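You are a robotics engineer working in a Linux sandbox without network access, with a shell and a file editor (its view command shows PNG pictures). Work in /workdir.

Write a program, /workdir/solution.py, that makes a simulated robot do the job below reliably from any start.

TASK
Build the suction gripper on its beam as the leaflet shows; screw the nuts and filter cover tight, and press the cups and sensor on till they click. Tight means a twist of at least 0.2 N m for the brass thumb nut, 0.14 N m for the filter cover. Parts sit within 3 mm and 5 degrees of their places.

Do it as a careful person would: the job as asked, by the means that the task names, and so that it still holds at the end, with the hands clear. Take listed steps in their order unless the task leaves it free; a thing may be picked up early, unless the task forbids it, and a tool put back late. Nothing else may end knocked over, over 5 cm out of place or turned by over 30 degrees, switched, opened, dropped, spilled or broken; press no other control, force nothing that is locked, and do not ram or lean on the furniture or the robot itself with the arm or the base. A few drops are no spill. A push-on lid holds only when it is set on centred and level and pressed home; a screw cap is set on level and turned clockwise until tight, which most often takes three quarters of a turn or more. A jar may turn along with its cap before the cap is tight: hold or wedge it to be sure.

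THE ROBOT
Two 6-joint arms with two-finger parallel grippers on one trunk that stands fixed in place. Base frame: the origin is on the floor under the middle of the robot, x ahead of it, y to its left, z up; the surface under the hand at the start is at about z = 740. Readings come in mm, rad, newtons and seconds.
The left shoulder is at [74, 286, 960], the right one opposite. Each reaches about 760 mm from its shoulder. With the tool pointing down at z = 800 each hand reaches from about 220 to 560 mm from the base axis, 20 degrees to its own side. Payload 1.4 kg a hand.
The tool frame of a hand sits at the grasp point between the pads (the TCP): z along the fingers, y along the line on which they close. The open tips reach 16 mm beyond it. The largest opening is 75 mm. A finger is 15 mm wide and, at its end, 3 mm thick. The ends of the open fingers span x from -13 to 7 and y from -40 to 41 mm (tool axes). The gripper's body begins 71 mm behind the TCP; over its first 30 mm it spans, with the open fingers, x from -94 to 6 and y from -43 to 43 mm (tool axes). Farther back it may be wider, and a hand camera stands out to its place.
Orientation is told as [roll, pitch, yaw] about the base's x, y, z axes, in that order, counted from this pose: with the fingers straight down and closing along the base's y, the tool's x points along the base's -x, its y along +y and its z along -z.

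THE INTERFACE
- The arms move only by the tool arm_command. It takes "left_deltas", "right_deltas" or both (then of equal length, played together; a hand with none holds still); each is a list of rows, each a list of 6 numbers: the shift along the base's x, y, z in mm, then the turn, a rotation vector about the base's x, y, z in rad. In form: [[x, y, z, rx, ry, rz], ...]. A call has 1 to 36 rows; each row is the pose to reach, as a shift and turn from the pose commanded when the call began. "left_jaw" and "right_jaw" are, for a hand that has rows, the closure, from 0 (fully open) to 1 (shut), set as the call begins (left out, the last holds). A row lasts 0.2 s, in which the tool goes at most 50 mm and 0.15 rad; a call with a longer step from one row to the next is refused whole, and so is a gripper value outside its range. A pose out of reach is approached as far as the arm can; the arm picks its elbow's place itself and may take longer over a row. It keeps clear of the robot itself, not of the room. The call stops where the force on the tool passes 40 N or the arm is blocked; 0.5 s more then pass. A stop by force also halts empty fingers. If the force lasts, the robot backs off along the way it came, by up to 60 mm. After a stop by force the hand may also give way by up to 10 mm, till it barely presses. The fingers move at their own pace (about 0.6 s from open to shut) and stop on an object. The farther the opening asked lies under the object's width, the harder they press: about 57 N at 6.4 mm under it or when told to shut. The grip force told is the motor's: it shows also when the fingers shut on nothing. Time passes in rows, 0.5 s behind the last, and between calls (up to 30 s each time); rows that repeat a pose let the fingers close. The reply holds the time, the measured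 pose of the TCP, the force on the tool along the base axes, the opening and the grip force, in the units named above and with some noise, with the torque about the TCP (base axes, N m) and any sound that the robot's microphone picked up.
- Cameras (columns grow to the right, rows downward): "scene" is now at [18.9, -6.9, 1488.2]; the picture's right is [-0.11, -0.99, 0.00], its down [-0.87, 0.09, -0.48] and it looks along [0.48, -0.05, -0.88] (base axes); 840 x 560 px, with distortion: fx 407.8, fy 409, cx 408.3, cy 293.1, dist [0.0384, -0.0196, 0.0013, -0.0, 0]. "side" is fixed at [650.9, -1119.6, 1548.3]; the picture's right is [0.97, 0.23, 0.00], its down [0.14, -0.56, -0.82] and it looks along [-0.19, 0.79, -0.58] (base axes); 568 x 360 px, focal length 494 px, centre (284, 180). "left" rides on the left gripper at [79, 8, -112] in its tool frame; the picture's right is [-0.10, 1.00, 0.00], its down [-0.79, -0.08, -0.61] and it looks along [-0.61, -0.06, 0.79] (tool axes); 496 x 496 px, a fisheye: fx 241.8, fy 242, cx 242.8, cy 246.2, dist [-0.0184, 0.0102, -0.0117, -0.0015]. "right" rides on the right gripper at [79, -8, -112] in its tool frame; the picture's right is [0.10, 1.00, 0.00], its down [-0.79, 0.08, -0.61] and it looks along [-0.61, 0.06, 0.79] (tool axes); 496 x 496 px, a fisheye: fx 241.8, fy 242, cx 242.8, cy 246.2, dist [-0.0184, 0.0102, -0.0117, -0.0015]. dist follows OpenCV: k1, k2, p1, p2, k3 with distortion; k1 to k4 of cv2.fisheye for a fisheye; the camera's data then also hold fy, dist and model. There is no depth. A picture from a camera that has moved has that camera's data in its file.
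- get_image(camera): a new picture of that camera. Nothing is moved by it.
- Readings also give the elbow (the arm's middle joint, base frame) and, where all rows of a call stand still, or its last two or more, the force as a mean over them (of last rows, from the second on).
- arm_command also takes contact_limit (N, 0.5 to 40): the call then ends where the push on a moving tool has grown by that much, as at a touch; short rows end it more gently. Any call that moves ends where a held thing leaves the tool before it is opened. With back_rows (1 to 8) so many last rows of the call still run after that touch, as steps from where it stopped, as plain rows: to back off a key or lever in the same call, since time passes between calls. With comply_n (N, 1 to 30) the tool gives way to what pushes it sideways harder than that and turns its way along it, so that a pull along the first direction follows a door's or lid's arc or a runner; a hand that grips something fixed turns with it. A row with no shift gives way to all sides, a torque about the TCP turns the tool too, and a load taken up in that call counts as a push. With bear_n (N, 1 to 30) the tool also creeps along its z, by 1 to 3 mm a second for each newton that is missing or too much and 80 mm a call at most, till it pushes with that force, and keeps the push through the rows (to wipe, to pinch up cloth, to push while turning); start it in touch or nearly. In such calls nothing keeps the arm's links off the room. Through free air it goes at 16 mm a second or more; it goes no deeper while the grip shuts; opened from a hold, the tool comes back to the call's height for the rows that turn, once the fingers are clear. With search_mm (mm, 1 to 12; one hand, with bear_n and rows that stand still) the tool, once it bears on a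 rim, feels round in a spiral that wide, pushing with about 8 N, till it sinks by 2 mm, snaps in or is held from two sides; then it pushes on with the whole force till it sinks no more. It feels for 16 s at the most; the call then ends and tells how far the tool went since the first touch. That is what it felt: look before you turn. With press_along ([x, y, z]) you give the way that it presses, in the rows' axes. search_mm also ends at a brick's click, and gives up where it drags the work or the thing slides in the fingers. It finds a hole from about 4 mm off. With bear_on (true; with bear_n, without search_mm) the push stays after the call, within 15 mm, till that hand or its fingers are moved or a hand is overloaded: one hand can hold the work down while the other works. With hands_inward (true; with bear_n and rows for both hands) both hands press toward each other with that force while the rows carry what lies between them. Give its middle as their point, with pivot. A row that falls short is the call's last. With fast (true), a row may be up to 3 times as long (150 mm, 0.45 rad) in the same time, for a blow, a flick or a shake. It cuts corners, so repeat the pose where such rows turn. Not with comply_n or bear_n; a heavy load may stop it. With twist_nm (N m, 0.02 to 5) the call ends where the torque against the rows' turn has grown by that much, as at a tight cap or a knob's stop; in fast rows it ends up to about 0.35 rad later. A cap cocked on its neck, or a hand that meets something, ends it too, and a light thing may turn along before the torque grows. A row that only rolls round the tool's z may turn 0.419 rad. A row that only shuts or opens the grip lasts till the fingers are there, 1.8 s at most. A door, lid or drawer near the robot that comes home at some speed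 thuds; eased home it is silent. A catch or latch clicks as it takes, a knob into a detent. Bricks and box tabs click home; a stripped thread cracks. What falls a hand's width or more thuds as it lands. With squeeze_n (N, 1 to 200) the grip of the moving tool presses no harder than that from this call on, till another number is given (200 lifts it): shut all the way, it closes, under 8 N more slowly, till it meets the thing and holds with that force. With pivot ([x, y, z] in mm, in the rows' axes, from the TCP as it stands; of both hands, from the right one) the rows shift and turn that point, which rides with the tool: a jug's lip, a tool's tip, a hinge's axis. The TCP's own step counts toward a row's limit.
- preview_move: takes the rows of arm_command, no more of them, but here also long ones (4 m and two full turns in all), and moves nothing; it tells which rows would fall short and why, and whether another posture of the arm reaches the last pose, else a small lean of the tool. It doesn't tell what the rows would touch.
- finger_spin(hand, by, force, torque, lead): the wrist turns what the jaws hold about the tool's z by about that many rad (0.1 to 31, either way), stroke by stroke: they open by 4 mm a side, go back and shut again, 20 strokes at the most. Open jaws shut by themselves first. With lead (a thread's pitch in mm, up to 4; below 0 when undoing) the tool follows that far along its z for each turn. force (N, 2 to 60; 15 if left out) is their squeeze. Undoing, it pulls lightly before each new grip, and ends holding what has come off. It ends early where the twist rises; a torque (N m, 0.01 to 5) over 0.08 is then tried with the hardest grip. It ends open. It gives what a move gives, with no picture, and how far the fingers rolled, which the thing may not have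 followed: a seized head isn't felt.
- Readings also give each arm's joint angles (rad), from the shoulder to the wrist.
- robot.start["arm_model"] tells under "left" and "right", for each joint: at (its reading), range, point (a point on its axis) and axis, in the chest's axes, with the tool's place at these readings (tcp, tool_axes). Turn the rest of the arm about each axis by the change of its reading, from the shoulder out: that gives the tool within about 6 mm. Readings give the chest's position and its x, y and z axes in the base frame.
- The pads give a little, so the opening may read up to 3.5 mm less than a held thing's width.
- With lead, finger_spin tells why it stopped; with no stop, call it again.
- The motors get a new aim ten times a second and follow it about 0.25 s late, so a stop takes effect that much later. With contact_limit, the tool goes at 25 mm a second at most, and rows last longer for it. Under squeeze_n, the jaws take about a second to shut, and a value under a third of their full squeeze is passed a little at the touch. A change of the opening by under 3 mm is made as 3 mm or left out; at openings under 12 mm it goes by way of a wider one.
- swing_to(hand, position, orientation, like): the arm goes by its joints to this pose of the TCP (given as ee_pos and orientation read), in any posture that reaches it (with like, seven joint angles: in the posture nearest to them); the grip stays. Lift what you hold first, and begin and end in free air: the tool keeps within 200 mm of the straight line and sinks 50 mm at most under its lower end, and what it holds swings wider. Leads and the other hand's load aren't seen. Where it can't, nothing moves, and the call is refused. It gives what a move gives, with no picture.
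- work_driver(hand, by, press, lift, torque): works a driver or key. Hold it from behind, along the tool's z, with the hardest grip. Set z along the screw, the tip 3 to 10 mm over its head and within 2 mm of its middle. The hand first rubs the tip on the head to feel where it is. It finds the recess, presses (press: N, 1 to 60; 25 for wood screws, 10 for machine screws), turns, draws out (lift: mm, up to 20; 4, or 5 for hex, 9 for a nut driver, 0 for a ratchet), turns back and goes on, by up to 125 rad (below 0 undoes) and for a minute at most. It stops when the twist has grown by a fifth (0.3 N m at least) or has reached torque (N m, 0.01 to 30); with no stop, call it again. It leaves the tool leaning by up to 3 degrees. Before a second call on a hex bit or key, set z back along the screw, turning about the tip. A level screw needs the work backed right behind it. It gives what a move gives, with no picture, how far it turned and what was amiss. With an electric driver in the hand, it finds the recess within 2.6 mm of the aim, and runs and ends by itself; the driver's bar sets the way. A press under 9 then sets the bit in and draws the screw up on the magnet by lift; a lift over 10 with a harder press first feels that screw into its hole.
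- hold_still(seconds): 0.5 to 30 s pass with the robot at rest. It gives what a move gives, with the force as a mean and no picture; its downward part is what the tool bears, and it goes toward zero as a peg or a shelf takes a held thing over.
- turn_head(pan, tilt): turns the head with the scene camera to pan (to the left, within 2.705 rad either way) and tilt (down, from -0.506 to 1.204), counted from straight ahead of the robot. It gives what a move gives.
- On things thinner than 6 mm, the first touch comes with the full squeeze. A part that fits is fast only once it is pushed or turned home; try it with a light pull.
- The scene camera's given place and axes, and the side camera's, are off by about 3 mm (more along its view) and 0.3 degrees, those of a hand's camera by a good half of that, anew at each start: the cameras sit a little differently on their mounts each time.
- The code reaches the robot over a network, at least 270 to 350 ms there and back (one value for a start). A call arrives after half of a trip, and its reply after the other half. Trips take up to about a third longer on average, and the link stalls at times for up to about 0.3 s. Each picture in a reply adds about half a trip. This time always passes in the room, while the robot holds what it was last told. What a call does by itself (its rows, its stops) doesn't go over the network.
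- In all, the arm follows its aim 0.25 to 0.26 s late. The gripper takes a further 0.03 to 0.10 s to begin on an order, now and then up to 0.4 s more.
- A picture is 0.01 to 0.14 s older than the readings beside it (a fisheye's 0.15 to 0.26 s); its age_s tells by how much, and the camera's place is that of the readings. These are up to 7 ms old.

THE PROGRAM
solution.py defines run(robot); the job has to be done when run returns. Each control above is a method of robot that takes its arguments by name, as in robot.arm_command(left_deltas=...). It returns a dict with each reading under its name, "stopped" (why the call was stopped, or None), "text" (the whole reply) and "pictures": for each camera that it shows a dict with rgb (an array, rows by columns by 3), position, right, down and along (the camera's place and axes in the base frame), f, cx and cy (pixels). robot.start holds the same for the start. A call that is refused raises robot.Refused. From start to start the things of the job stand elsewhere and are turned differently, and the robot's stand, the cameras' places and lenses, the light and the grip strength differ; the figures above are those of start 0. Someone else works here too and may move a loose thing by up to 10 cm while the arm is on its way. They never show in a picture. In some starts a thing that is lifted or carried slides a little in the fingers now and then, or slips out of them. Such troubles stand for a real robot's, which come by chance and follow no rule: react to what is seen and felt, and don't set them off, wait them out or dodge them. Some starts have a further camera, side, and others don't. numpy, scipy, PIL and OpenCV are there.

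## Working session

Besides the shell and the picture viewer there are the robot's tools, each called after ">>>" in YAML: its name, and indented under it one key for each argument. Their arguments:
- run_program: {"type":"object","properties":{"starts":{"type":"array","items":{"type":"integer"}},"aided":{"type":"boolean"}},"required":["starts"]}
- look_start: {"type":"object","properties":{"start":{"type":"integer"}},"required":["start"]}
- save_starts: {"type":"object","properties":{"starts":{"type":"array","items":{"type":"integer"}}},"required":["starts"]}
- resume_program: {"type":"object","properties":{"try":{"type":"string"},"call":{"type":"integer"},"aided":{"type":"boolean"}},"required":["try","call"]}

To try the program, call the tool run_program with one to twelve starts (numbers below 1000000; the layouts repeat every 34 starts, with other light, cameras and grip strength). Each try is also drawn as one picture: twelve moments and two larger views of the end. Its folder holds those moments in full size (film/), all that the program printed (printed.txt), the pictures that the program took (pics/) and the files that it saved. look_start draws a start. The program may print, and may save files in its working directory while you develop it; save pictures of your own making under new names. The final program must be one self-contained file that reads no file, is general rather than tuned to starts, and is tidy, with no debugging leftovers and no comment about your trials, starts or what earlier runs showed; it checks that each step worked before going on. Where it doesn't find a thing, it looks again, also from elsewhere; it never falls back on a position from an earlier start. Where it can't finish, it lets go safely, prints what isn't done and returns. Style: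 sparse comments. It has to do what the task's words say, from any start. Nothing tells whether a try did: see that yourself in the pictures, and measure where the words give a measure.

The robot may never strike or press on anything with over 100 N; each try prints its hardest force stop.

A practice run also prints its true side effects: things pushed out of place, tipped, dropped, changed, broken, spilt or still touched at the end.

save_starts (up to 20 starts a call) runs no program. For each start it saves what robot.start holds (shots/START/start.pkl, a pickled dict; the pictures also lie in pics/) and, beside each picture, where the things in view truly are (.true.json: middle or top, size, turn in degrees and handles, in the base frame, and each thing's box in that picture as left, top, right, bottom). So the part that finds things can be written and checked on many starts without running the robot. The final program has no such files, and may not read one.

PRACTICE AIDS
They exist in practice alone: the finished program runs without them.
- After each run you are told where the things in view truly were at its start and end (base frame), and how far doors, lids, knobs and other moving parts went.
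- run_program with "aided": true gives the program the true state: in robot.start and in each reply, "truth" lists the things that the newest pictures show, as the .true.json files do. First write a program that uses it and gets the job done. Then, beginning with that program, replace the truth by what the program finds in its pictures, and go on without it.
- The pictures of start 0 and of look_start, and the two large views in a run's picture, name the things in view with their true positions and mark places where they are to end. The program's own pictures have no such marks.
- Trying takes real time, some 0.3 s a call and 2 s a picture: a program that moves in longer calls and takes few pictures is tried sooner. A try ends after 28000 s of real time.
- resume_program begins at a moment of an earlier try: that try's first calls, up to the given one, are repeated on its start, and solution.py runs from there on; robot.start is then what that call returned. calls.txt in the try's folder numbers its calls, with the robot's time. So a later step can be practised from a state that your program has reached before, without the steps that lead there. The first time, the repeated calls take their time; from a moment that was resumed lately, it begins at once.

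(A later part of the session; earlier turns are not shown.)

View /workdir/tmp/a.png

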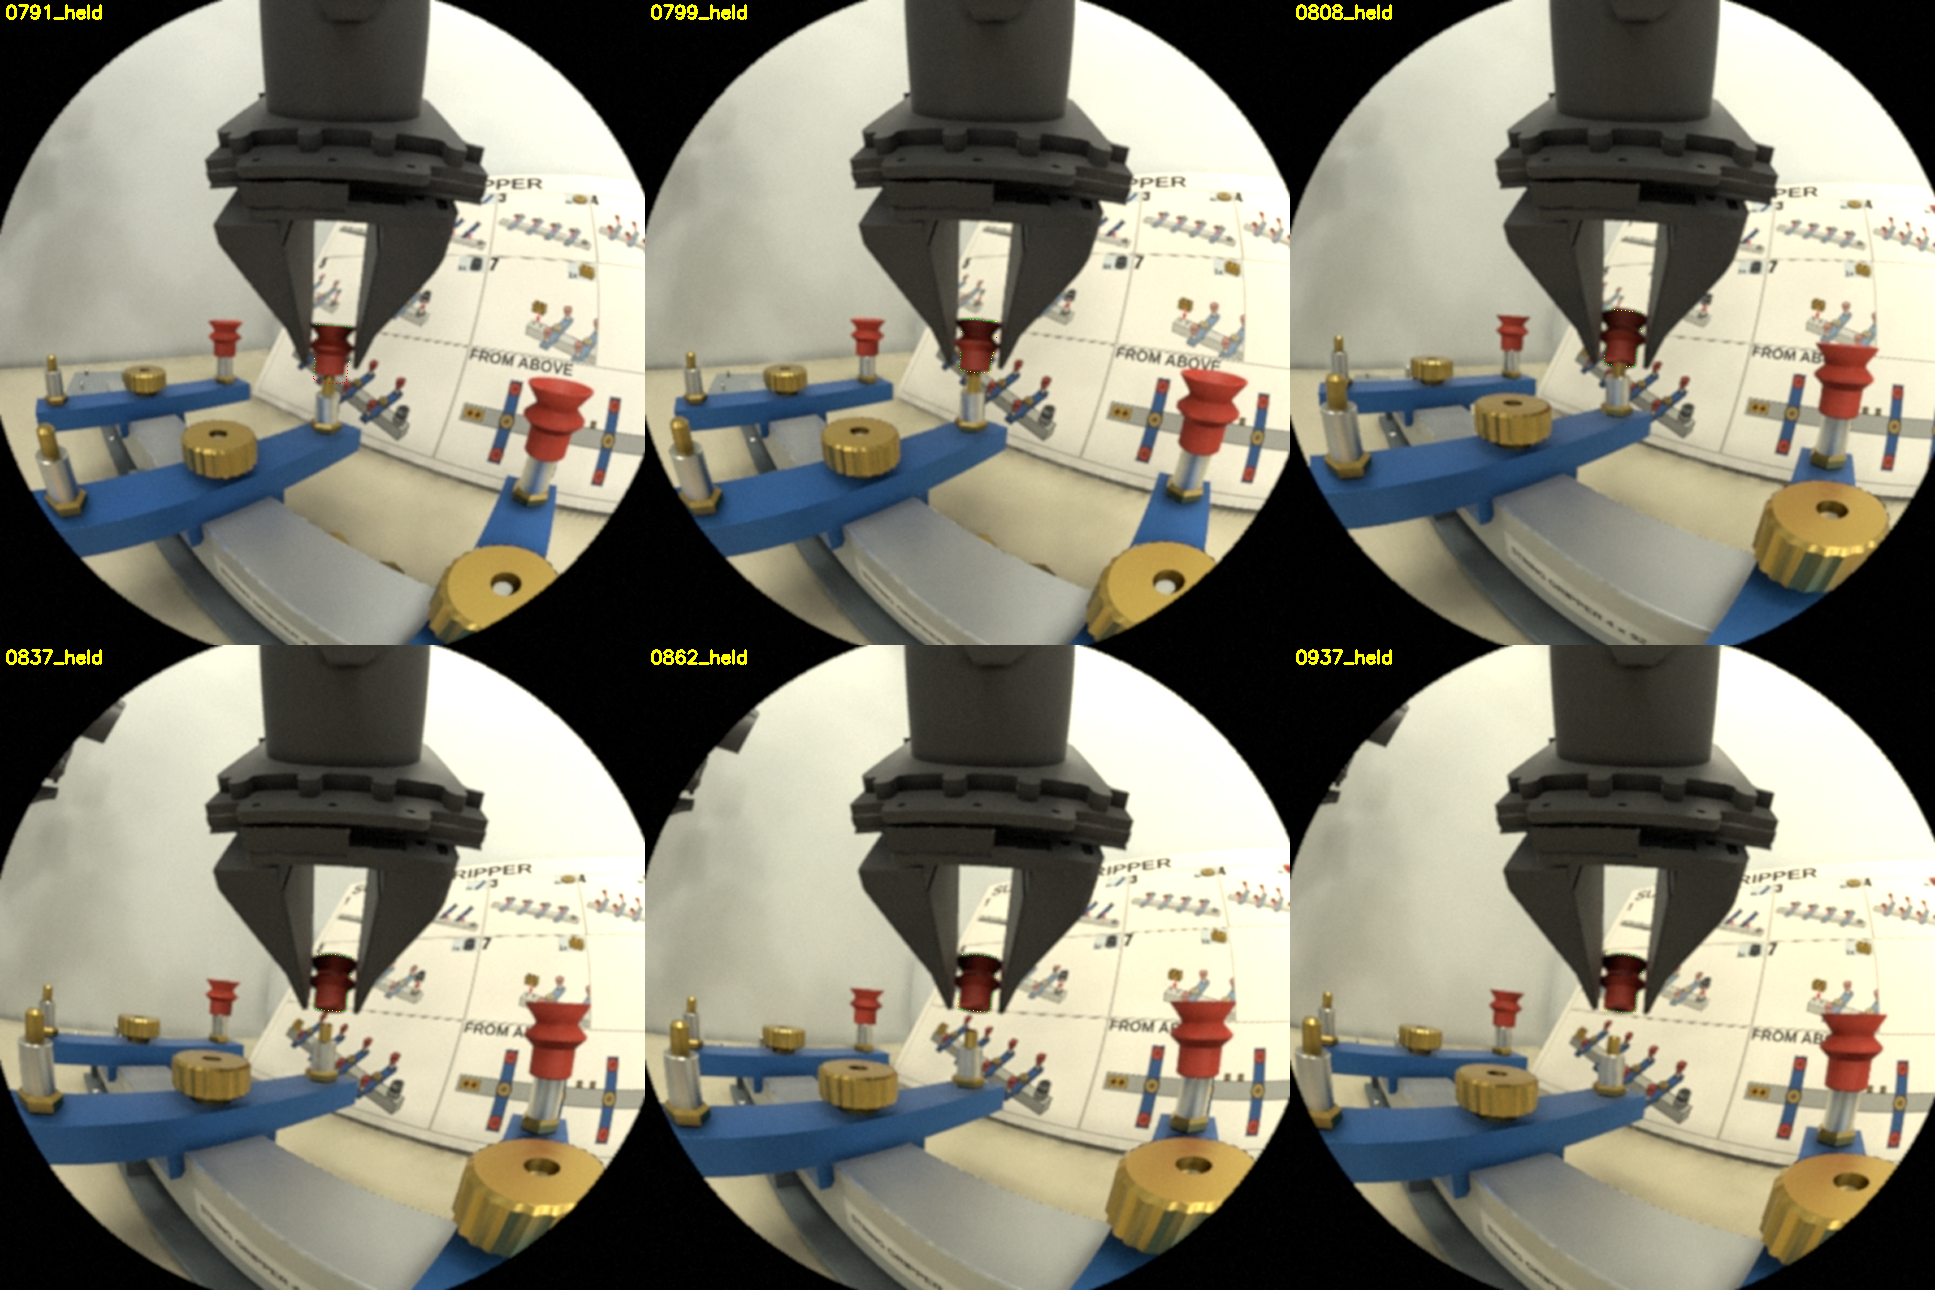

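```bash
cd /workdir; df -h . | tail -1; wc -l src/*; cat src/30_arm.py
```

```text
/dev/vda        252G   36G   46G  44% /
   190 src/00_geom.py
   416 src/10_vision.py
   117 src/20_models.py
   448 src/30_arm.py
   303 src/40_world.py
   477 src/50_plan.py
   885 src/60_job.py
  2836 total


# ---------------------------------------------------------------- an arm

FLEX = np.array([0, 1.2, -2.0, 10.0, 0, 0]) * 1e-3          # rad per N m, between reading and link
BACKLASH = np.array([3.3, 1.7, 0.3, 1.4, 3.3, 2.5]) * 1e-3
INWARD = rad(70)                                            # the trunk stops the first joint soon after
STIFFNESS = np.array([80.0, 80.0, 80.0, 10.0, 10.0, 10.0])  # N m per rad
# What is learnt of an arm: joint offsets, their local drift, its base's shift against the beam, its camera's turn.
ERROR_SPREAD = np.r_[rad([1.7, 1.0, 1.0, 2.8, 1.6, 3.6]), np.array([1.5, 2, 2, 3, 2.5, 2.5]) * 1e-3, 9, 7, 1.5, [0.003] * 3]
LEAD_SPREAD = np.array([2.1, 2.8, 3.5, 5.6, 5.0, 4.2]) * 1e-3
PULSE_GAIN = np.array([0.6, 0.7, 0.6, 0.45, 0.45, 0.5])
PULSE_NOISE = np.array([1.5, 3.0, 4.0, 2.0, 1.5, 2.0]) * 1e-3
PRESSES = ((19, 0.1), (23, 0.1), (25, 0.25), (28, 0), (28, 0.35), (32, 0.15))    # N, and the share that goes outward
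PARK = np.array([270.0, 330, 980])                          # of the left hand

# Outline of the open right gripper as its camera sees it: segments in tool axes.
GRIPPER_OUTLINE = np.array([
    [11.4, 56.2, -57.3, 10.1, 42.6, -20.8], [9.7, 41.3, -15.8, 7.9, 38.7, 8.7], [-4.4, 36.5, 13.6, -43.9, 36.3, -43.2],
    [4.7, 37.4, 14.7, -1.1, 37.5, 15.3], [-21.2, 51.8, -69.5, 15.2, 52.4, -69.0], [9.7, -44.0, -20.6, 12.0, -55.9, -55.2],
    [7.6, -39.5, 8.6, 9.3, -42.7, -15.9], [-35.1, -36.9, -32.9, -1.3, -35.8, 9.4], [11.9, -56.1, -58.0, 12.9, -55.4, -73.3],
    [2.2, 18.7, -72.2, 1.2, -0.8, -71.8], [9.3, -6.3, -66.0, 9.3, -24.2, -66.0], [-4.6, -2.0, -67.4, -4.6, -1.7, -60.4],
]).reshape(-1, 2, 3)

# A finger from its inner face outward: (z, x from, x to, thickness).
FINGER = np.array([(16, -3, 7, 2), (8, -8, 8, 3), (-20, -28, 10, 6.5), (-48, -47, 11.5, 15), (-58, -75, 12, 19),
                   (-72, -94, 13, 19)], float)


def gripper_hulls(opening):
    """Convex pieces of the gripper, in tool axes."""
    hulls = [corners((13, -94), (-46, 46), (-65, -100)), corners((-10, -75), (-32, 32), (-100, -200))]
    for s in (-1, 1):
        rings = [corners((x0, x1), s * (opening / 2 + np.array([0, thick])), [z]) for z, x0, x1, thick in FINGER]
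        hulls += [np.vstack(pair) for pair in zip(rings, rings[1:])]
    return hulls


def nominal_mount(side):
    along = unit([-0.6117, 0.0594 * side, 0.7888])
    right = np.array([0.0976 * side, 0.9952, 0])
    right = unit(right - along * (along @ right))
    return pose(np.c_[right, np.cross(along, right), along], [78.5, -7.8 * side, -112.3])


def blend(A, B, t, turn=None):
    """Pose between A and B; a tool that closes level keeps doing so."""
    turn = wrap(yaw_of(B) - yaw_of(A)) if turn is None else turn
    rest = logm((rz(turn) @ A[:3, :3]).T @ B[:3, :3])
    return pose(rz(turn * t) @ A[:3, :3] @ expm(rest * t), A[:3, 3] * (1 - t) + B[:3, 3] * t)


class Arm:
    """Moves one arm by its true pose, working against the friction of each joint."""

    def __init__(self, robot, name):
        self.robot, self.name = robot, name
        self.errors, self.doubt = np.zeros(18), np.diag(ERROR_SPREAD**2)
        self.play, self.seat = np.zeros(6), nominal_mount(SIDE[name])
        self.band_trim, self.sag_trim, self.pulse_trim = np.zeros(6), np.zeros(6), np.zeros((2, 6))
        self.travel, self.snaps, self.slip, self.barred, self.failures = np.zeros(6), 0, None, [], []
        self.q = self.joints(robot.start)
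        self.take(robot.start)
        self.lead_doubt = np.diag(np.r_[np.zeros(6), LEAD_SPREAD, LEAD_SPREAD]**2)
        self.reset_aim(0.5)

    def reset_aim(self, spread, strain=0.0):
        """Takes the measured pose for the commanded one, with so many mm of doubt."""
        self.aim = forward(self.name, self.q + strain)
        self.lead_doubt[:6], self.lead_doubt[:, :6] = 0, 0
        self.lead_doubt[:6, :6] = np.diag(spread * np.repeat([1, 0.004], 3))**2

    def joints(self, reply):
        return np.delete(reply[self.name + "_joint angles"], 2)

    def take(self, reply):
        q = self.joints(reply)
        self.play = np.clip(self.play + (q - self.q) / BACKLASH, -1, 1)
        self.travel += abs(q - self.q)
        self.q, self.reply = q, reply
        self.snaps += any(sound in str(reply.get("heard")) for sound in ("snap", "click"))
        self.opening = reply[self.name + "_opening"]
        self.force = np.array(reply.get(self.name + "_mean force", reply[self.name + "_contact_force"]))
        self.load = jacobian(self.name, q).T @ np.r_[1e-3 * self.force, reply[self.name + "_torque"]]

    @property
    def holding(self):
        return self.opening > 4 and self.reply[self.name + "_grip_force"] > 0.35

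    @property
    def offset(self):
        return self.errors[:6] + self.errors[6:12]

    @property
    def base(self):
        return self.errors[12:15]

    @property
    def mount(self):
        return self.seat @ pose(expm(self.errors[15:]))

    @property
    def link_angles(self):
        return self.q + self.offset + FLEX * gravity(self.name, self.q) - BACKLASH * self.play

    @property
    def tool(self):
        return shifted(forward(self.name, self.link_angles), self.base)

    def jacobian(self, point):
        return jacobian(self.name, self.link_angles, point - self.base)

    def reading_for(self, T):
        q = inverse(self.name, shifted(T, -self.base))
        return q - self.offset - FLEX * gravity(self.name, q)

    def slack(self, T):
        """How far the nearest joint is from its limit at these poses, or the hand from the parked one."""
        q = inverse(self.name, shifted(T, -self.base))
        limits = np.minimum(q - self.offset - Q_MIN, Q_MAX - q + self.offset).min(-1)
        limits = np.minimum(limits, norm(T[..., :2, 3] - PARK[:2] * [1, SIDE[self.name]], axis=-1) / 200 - 0.8)
        for barred in self.barred:
            limits = np.minimum(limits, norm(q - self.offset - barred, axis=-1))
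        return np.minimum(limits, np.minimum(q[..., 2] - Q_MIN[2], 2.5 * (INWARD - q[..., 0])))

    def friction(self, q):
        """Half width of each joint's dead band, and the command offset at its middle."""
        load = gravity(self.name, q)
        band = np.array([6.5, 10, 5, 22, 18, 14]) + np.array([0, 2.3, 2.7, 8, 8, 8]) * abs(load)
        return band * 1e-3, self.sag_trim - np.array([0, 0.5, 0.8, 4, 4, 4]) * load * 1e-3

    def send(self, commands, opening=None, resumes=2, **options):
        """Plays joint commands, one a row. A stop for a slip in the fingers is noted, and the move goes on."""
        poses = []
        for q in commands:
            T, before = forward(self.name, np.clip(q, Q_MIN + 0.005, Q_MAX - 0.005)), poses[-1] if poses else self.aim
            step = gap(before, T)
            n = int(max(norm(step[:3]) / 49, norm(step[3:]) / 0.145) / (3 if options.get("fast") else 1)) + 1
            poses += [twist(step * (k + 1) / n, before[:3, 3]) @ before for k in range(n)]
        if opening is not None:
            options[self.name + "_jaw"] = float(np.clip(1 - opening / 75, 0, 1))
        for i in range(0, len(poses), 36):
            rows = [gap(self.aim, T).tolist() for T in poses[i:i + 36]]
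            reply = self.robot.arm_command(**{self.name + "_deltas": rows}, **options)
            self.take(reply)
            if reply["stopped"]:
                self.reset_aim(4.0)
                if "left the tool" in reply["stopped"] and resumes:
                    self.slip = self.tool[:3, 3]
                    nearest = norm(np.array(commands) - self.q, axis=1).argmin()
                    return self.send(commands[nearest:], None, resumes - 1, **options)
                break
            if any("out of reach" in key for key in reply):
                self.barred = self.barred[-3:] + [self.q]
                self.reset_aim(6.0, -self.load / STIFFNESS)
                raise Trouble(f"the {self.name} arm fell short")
            self.aim = poses[i:i + 36][-1]
        return reply

    def rest_command(self):
        return self.q + self.friction(self.q)[1]

    def commands_for(self, poses):
        """Commands that lead each joint by its friction, the readings they should give and the ways they end in."""
        commands, way, last = [], np.zeros(6), self.q - BACKLASH * self.play
        for T in poses:
            q = self.reading_for(T)
            way = np.clip(way + (q - last) / 0.002, -1, 1)
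            band, sag = self.friction(q)
            commands.append(q + sag + way * (band + self.band_trim + BACKLASH))
            last = q
        return commands, last + way * BACKLASH, way

    def route(self, targets, speed):
        """Poses a row apart through the targets, easing in and out."""
        poses = [self.tool] + list(targets)
        steps = [gap(a, b) for a, b in zip(poses, poses[1:])]
        knots = np.cumsum([0] + [max(norm(s[:3]), 330 * norm(s[3:]), 1e-3) for s in steps])
        n = int(knots[-1] / (0.2 * speed) * 1.3) + 2
        t = np.arange(1, n + 1) / n
        places = np.interp((t - 0.3 * np.sin(2 * np.pi * t) / (2 * np.pi)) * knots[-1], knots, np.arange(len(knots)))
        spans = np.minimum(places.astype(int), len(steps) - 1)
        return [blend(poses[k], poses[k + 1], u - k) for k, u in zip(spans, places)]

    def glide(self, *targets, speed=200, opening=None, free=True, again=True):
        before = self.q
        commands, goal, way = self.commands_for(self.route(targets, speed))
        stretched = goal[2] < 0.62     # a nearly straight elbow follows late
        rest = [goal + self.friction(goal)[1]] * (1 + stretched)
        reply = self.send(commands + commands[-1:] * (2 + 3 * stretched) + rest, opening)
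        if reply["stopped"] or (free and self.force[2] > 9):
            raise Trouble(f"the {self.name} hand met something")
        moved = way * (abs(goal - before) > 0.02) * (abs(way) > 0.9)
        if free and norm(self.force) < 6.5 and not self.learn(goal, moved) and again:
            self.glide(targets[-1], speed=60, again=False)

    def learn(self, goal, way):
        """Kalman update of the commanded pose and the friction from where the joints came to rest. False if far off."""
        turn = np.eye(6)
        turn[3:, 3:] = R = self.aim[:3, :3]
        H = np.c_[np.linalg.solve(jacobian(self.name, self.q), turn), -np.diag(way), -np.eye(6)]
        P = self.lead_doubt + np.diag(np.r_[np.zeros(6), LEAD_SPREAD, LEAD_SPREAD] * 0.15)**2
        miss, noise = self.q - goal, np.where(way == 0, 0.1, 0.7 * LEAD_SPREAD)
        near = (abs(miss) < self.friction(goal)[0] + 0.025 + 0.015 * np.eye(6)[5] + 0.1 * max(0.9 - goal[2], 0)).all()
        if not near:
            note('  aim lost', 1e3 * miss, way, self.force)
            P[:6, :6] += np.diag(np.repeat([20, 0.08], 3))**2
            noise = np.minimum(noise, self.friction(goal)[0])
        S = H @ P @ H.T + np.diag(noise)**2
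        limit = 3 * np.sqrt(np.diag(S))
        K = P @ H.T @ np.linalg.inv(S)
        x, self.lead_doubt = K @ np.clip(miss, -limit, limit), P - K @ H @ P
        self.aim = pose(R @ expm(x[3:6]), self.aim[:3, 3] + x[:3])
        self.band_trim, self.sag_trim = self.band_trim + x[6:12], self.sag_trim + x[12:]
        return near

    def nudge(self, step):
        """Moves joints by a few mrad with one short pulse of the command."""
        way, before = np.sign(step), self.q
        step = step + BACKLASH * (way - self.play) * abs(way)
        band, sag = self.friction(before)
        kick = way * (1.55 * band + np.where(way > 0, *self.pulse_trim)) + step / PULSE_GAIN
        rest = before + sag
        self.send([rest, rest + kick, rest], fast=True)
        learn = 0.6 * np.clip((step - self.q + before) * way, -0.006, 0.006) / PULSE_GAIN
        self.pulse_trim = np.clip(self.pulse_trim + learn * np.array([way > 0, way < 0]), -0.02, 0.03)
        self.sag_trim = self.sag_trim - 0.8 * np.clip(self.q - before, -0.006, 0.006) * (way == 0)

    def settle(self, target, tolerance=(1.0, 1.0, 1.0, 0.02), point=(0, 0, 0), tries=6, slant=(0, 0)):
        """Brings a point of the tool within the tolerance (ahead, aside, up, turn) of its target, on a slant through it."""
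        weight = np.diag(1 / np.r_[tolerance[:3], [tolerance[3]] * 3])
        weight[:2, 2] = -np.divide(slant, tolerance[:2])
        weight[:3, :3] = weight[:3, :3] @ rz(-yaw_of(target))
        here = pose(None, point)
        for attempt in range(tries + 1):
            error = weight @ gap(self.tool @ here, target @ here)
            if abs(error).max() < 1 or attempt == tries:
                return abs(error).max()
            J = weight @ self.jacobian(apply(self.tool, point))
            plans = []
            for use in map(np.array, itertools.product((0, 1), repeat=6)):
                step = np.linalg.solve((J * use).T @ (J * use) + np.eye(6) * 0.03**-2, (J * use).T @ error)
                noise = (PULSE_NOISE + 0.15 * abs(step)) * use
                plans.append((norm(error - J @ step)**2 + 0.4 * norm(J * noise)**2, step * use))
            cost, step = min(plans, key=lambda plan: plan[0])
            if cost > norm(error)**2 - 0.3:
                return abs(error).max()
            if abs(step).max() > 0.025:
                self.glide(target, speed=60)
            else:
                self.nudge(step)

    def grip(self, opening, rows=3, **options):
        self.send([self.rest_command()] * rows, opening, **options)

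    def cradle(self, width):
        """Shuts the fingers to a width on something soft; they stop by chance a little off it, and then try anew."""
        wide = self.opening
        for less, spare in ((2, 0), (0, 0), (4, 0), (0, 0.15), (1, 0.15), (3, 0.15), (0, 0.15)):
            self.grip(width, 6, squeeze_n=200)
            if width - 0.8 < self.opening < width + 0.25 + spare:
                return
            self.grip(wide - less, 4)
        self.grip(width - 1, 6)

    def relax(self):
        self.grip(None, 2)

    def bearing_down(self, commands, point, force, aside=0.0):
        """The commands with a push added at a point that rides with the tool: downward, and a share of it aside."""
        local, push = apply(inv(self.tool), point), 1e-3 * force * (aside - UP)
        return [q + push @ jacobian(self.name, q, apply(forward(self.name, q), local))[:3] / STIFFNESS for q in commands]

    def dip_commands(self, point, depth):
        """Commands that lower a point by the shoulder alone, which keeps it from straying sideways."""
        band, sag = self.friction(self.q)
        way, drop = np.sign(depth), depth / -self.jacobian(point)[2, 1]
        lead = way * (band[1] + self.band_trim[1]) + BACKLASH[1] * (way - self.play[1])
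        return [self.q + sag + np.eye(6)[1] * (lead + drop * k / 3) for k in (1, 2, 3, 3)]

    def slant(self, point):
        """How far a point goes ahead and aside for each mm that the shoulder lifts it."""
        way = self.jacobian(point)[:3, 1] @ rz(yaw_of(self.tool))
        return way[:2] / way[2]

    def twirl(self, target, point, depth, force, angles, draw):
        """Sets a point down and draws it back, turning to and fro about it under a light push, so that a hole finds its pin."""
        path = np.concatenate([np.linspace(a, b, int(abs(b - a) / 0.1) + 2)[1:] for a, b in zip((0, *angles), angles)])
        back = np.linspace(0, -draw, len(path))[:, None] * rz(yaw_of(target))[:, 0]
        commands = self.commands_for([shifted(turned(target, a, point), shift) for a, shift in zip(path, back)])[0]
        commands = self.bearing_down(commands, point, force)
        self.send(self.dip_commands(point, depth) + commands + commands[-1:], fast=True)

    def push(self, targets, point, force):
        commands = self.commands_for(self.route(targets, 30))[0]
        commands = [self.bearing_down([q], point, force * (k + 1) / len(commands))[0] for k, q in enumerate(commands)]
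        self.send(commands + commands[-1:] * 2)

    def snap_down(self, point, outward):
        """Presses down at a point ever harder, following it as it yields outward. Returns whether a snap was heard."""
        rest, before, local = self.rest_command(), self.snaps, apply(inv(self.tool), point)
        ahead = rz(yaw_of(self.tool))[:, 0]
        for force, share in PRESSES:
            # Each press rises and falls within one call, since a call must not end far from its aim.
            levels = force * np.array([0.25, 0.5, 0.75, 1, 1, 1, 1, 1, 0.65, 0.3, 0.1, 0.1])
            aside = 0.05 * ahead + share * outward
            reply = self.send([self.bearing_down([rest], point, level, aside)[0] for level in levels], resumes=0)
            if reply["stopped"]:
                self.send([rest] * 3, resumes=0)
            note('  force', force, share, (apply(self.tool, local) - point) @ rz(yaw_of(self.tool)), self.force @ rz(yaw_of(self.tool)))
            if self.snaps > before or "its limit" in str(reply["stopped"]) or norm(apply(self.tool, local) - point) > 11:
                break
        self.unsettle(0.08)
        return self.snaps > before

    def stroke(self, start, centre, angle, opening, wait, force=0.0, **options):
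        """Sets the fingers, waits so many rows for them and turns about the vertical through the centre."""
        n = int(abs(angle) / (0.17 if angle < 0 else 0.24)) + 2
        t = np.arange(1, n + 1) / n
        t = t - 0.2 * np.sin(2 * np.pi * t) / (2 * np.pi)
        commands, goal, _ = self.commands_for([turned(start, angle * u, centre) for u in t])
        commands = self.bearing_down(commands, centre, force)
        rows = [self.rest_command()] * wait + commands + commands[-1:] + [goal + self.friction(goal)[1]]
        return self.send(rows, opening, fast=True, **options)

    def twist_about(self, point):
        """The torque on the tool about the vertical through a point, N m."""
        return self.reply[self.name + "_torque"][2] + 1e-3 * np.cross(self.tool[:3, 3] - point, self.force)[2]

    def picture(self):
        keep = np.ones(18)
        keep[6:12] = np.exp(-self.travel.sum() / 1.5 - 0.15 * np.minimum(self.travel / 0.005, 1))
        self.errors, self.travel = self.errors * keep, np.zeros(6)
        self.doubt = self.doubt * np.outer(keep, keep) + np.diag(ERROR_SPREAD**2 * (1 - keep**2))
        view = View(self.robot.get_image(camera=self.name)["pictures"][self.name], self.tool @ self.mount)
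        for hull in gripper_hulls(self.opening):
            view.hide(apply(self.tool, hull))
        return view

    def sensitivity(self, view):
        """How the arm's errors move things in its picture, and the spread of that twist about the camera."""
        G = np.zeros((6, 18))
        G[:, :6] = G[:, 6:12] = -self.jacobian(view.eye)
        G[:3, 12:15], G[3:, 15:] = -np.eye(3), -view.C[:3, :3]
        return G, G @ self.doubt @ G.T + np.diag([0.3] * 3 + [0.0007] * 3)**2

    def doubt_at(self, view, point):
        """Covariance of where a point appears in a view, from the arm's errors."""
        A = np.c_[np.eye(3), np.cross(np.eye(3), point - view.eye).T]
        return A @ self.sensitivity(view)[1] @ A.T

    def unsettle(self, share):
        self.doubt = self.doubt + np.diag(share * ERROR_SPREAD)**2

    def correct(self, view, G, S, fit):
        self.errors = self.errors + self.doubt @ G.T @ np.linalg.solve(S, fit.x)
        view.C = self.tool @ self.mount

    def calibrate(self, view, marks, others):
        """Kalman update of the arm's errors from the beam and what is fixed on it. Returns the fit's score."""
        G, S = self.sensitivity(view)
        fit, unsure = view.fit(marks, others, S, (6, 4, 3, 2, 2), view.eye, room=True), np.diag(S)[3:].max() > 0.012**2
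        if unsure or (fit.score < 0.62 and fit.count > 150):
            more = np.diag(0.35 * ERROR_SPREAD)**2
            wide = S + G @ more @ G.T + unsure * np.diag([6] * 3 + [0.015] * 3)**2
            best = search_beam(view, marks, others, wide, fit, 20 if unsure else 5 * (fit.score < 0.45))
            note('  search', fit.score, int(fit.count), best.score, int(best.count), deg(best.x - fit.x))
            plain = best.count > 400 and best.score > fit.score + 0.1 and not unsure
            if best.score > (0.5 if plain else max(fit.score + 0.07 * (not unsure), 0.58)):
                self.doubt = self.doubt + more
                self.correct(view, G, wide, best)
                G, S = self.sensitivity(view)
                fit = view.fit(marks, others, S, (4, 3, 2, 2), view.eye, room=True)
        if fit.score < (0.65 if unsure else 0.45) or fit.count < (150 if unsure else 80):
            return 0.0
        self.correct(view, G, S, fit)
        W, PG = np.linalg.inv(S), self.doubt @ G.T
        self.doubt = self.doubt - PG @ (W - W @ np.linalg.solve(fit.info + W, W)) @ PG.T
        self.doubt = (self.doubt + self.doubt.T) / 2
        return fit.score

    def seat_camera(self, view):
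        """Finds how the camera sits on its mount from the outline of the open fingers."""
        side, t = SIDE[self.name], np.linspace(0, 1, 10)[:, None]
        ends = GRIPPER_OUTLINE * [1, side, 1]
        P = (ends[:, :1] * (1 - t) + ends[:, 1:] * t).reshape(-1, 3)
        G = np.repeat(unit(ends[:, 1] - ends[:, 0]), 10, 0) * side
        sigma, x = np.array([2.0] * 3 + [0.003] * 3), np.zeros(6)

        def seat(x):
            return nominal_mount(side) @ pose(expm(x[3:]), x[:3])

        for reach in (10, 7, 4, 3, 2, 2):
            uv, n = view.lens.across(inv(seat(x)), P, G)
            offset, quality = match(view.image, uv, n, np.full((len(P), 3), 1 / 240), reach)
            J = np.stack([((view.lens.project(apply(inv(seat(x + e)), P)) - uv) * n).sum(1) / e.sum()
                          for e in np.diag(sigma * 1e-3)], 1)
            dx = np.zeros(6)
            for _ in range(4):
                w = quality / (1 + ((offset - J @ dx) / max(0.3 * reach, 0.5))**2)**2
                dx = np.linalg.solve((J.T * w) @ J + np.diag(sigma**-2), (J.T * w) @ offset - x / sigma**2)
            x = x + dx
        return np.mean((quality > 0) & (abs(offset - J @ dx) < 0.7)), seat(x)


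def search_beam(view, marks, others, spread, fit, tries):
    """Looks for a better fit of the beam: slid along its length, and from scattered starts."""
    def fitted(start, reaches):
        return view.fit(marks, others, spread, reaches, view.eye, start, room=True)

    def slid(fit):
        for _ in range(2):
            shift = view.displaced(fit.D).slide(marks, others, 36) if fit.score > 0.3 else 0 * UP
            if abs(shift[1]) > 1.5 or (norm(shift) > 4 and fit.score < 0.7):
                fit = max(fit, fitted(fit.x + [*shift, 0, 0, 0], (5, 4, 3, 2, 2)), key=worth)
        return fit

    def worth(fit):
        return fit.score * np.sqrt(fit.count)

    best = slid(fit)
    for start in view.scatter(marks, others, spread, view.eye, tries) if tries and best.score < 0.8 else ():
        best = max(best, slid(fitted(start, (6, 5, 4, 3, 2, 2))), key=worth)
        if best.score > 0.8:
            break
    return best


def find_beam(view):
    """Searches a picture from a fixed camera for the beam. Returns the score and the body."""
    P, G, gauges, weight = view.outline([Body(BEAM, pose(None, (540, 0, TABLE)))], [])
    keep = np.random.default_rng(0).random(len(P)) < weight * 500 / max(weight.sum(), 1)
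    P, G, gauges = P[keep] - (540, 0, TABLE), G[keep], gauges[keep]
    if len(P) < 50:
        return 0.0, None
    image, ys, guesses = cv2.GaussianBlur(view.image, (0, 0), 1.0), np.arange(-120, 121, 6), []
    for yaw, x in itertools.product(rad([-4, -2, 0, 2, 4]), range(380, 720, 3)):
        n = view.lens.across(inv(view.C) @ pose(rz(yaw), (x, 0, TABLE)), P, G)[1]
        uv = view.project(P @ rz(yaw).T + np.c_[0 * ys + x, ys, 0 * ys + TABLE][:, None])
        merit = np.clip(((sample(image, uv + 2 * n) - sample(image, uv - 2 * n)) * gauges).sum(2), -0.3, 0.7).mean(1)
        guesses.append((merit.max(), x, ys[merit.argmax()], yaw))
    found = []
    for _, x, y, yaw in sorted(guesses)[-4:]:
        beam = Body(BEAM, pose(rz(yaw), (x, y, TABLE)))
        fit = view.fit([beam], [], [10, 10, 3, 0.004, 0.004, 0.02], (4, 3, 2, 2, 2))
        T = fit.D @ beam.T
        found.append((fit.score, Body(BEAM, pose(rz(yaw_of(T)), (T[0, 3], T[1, 3], TABLE)))))
    return max(found, key=lambda f: f[0])
```

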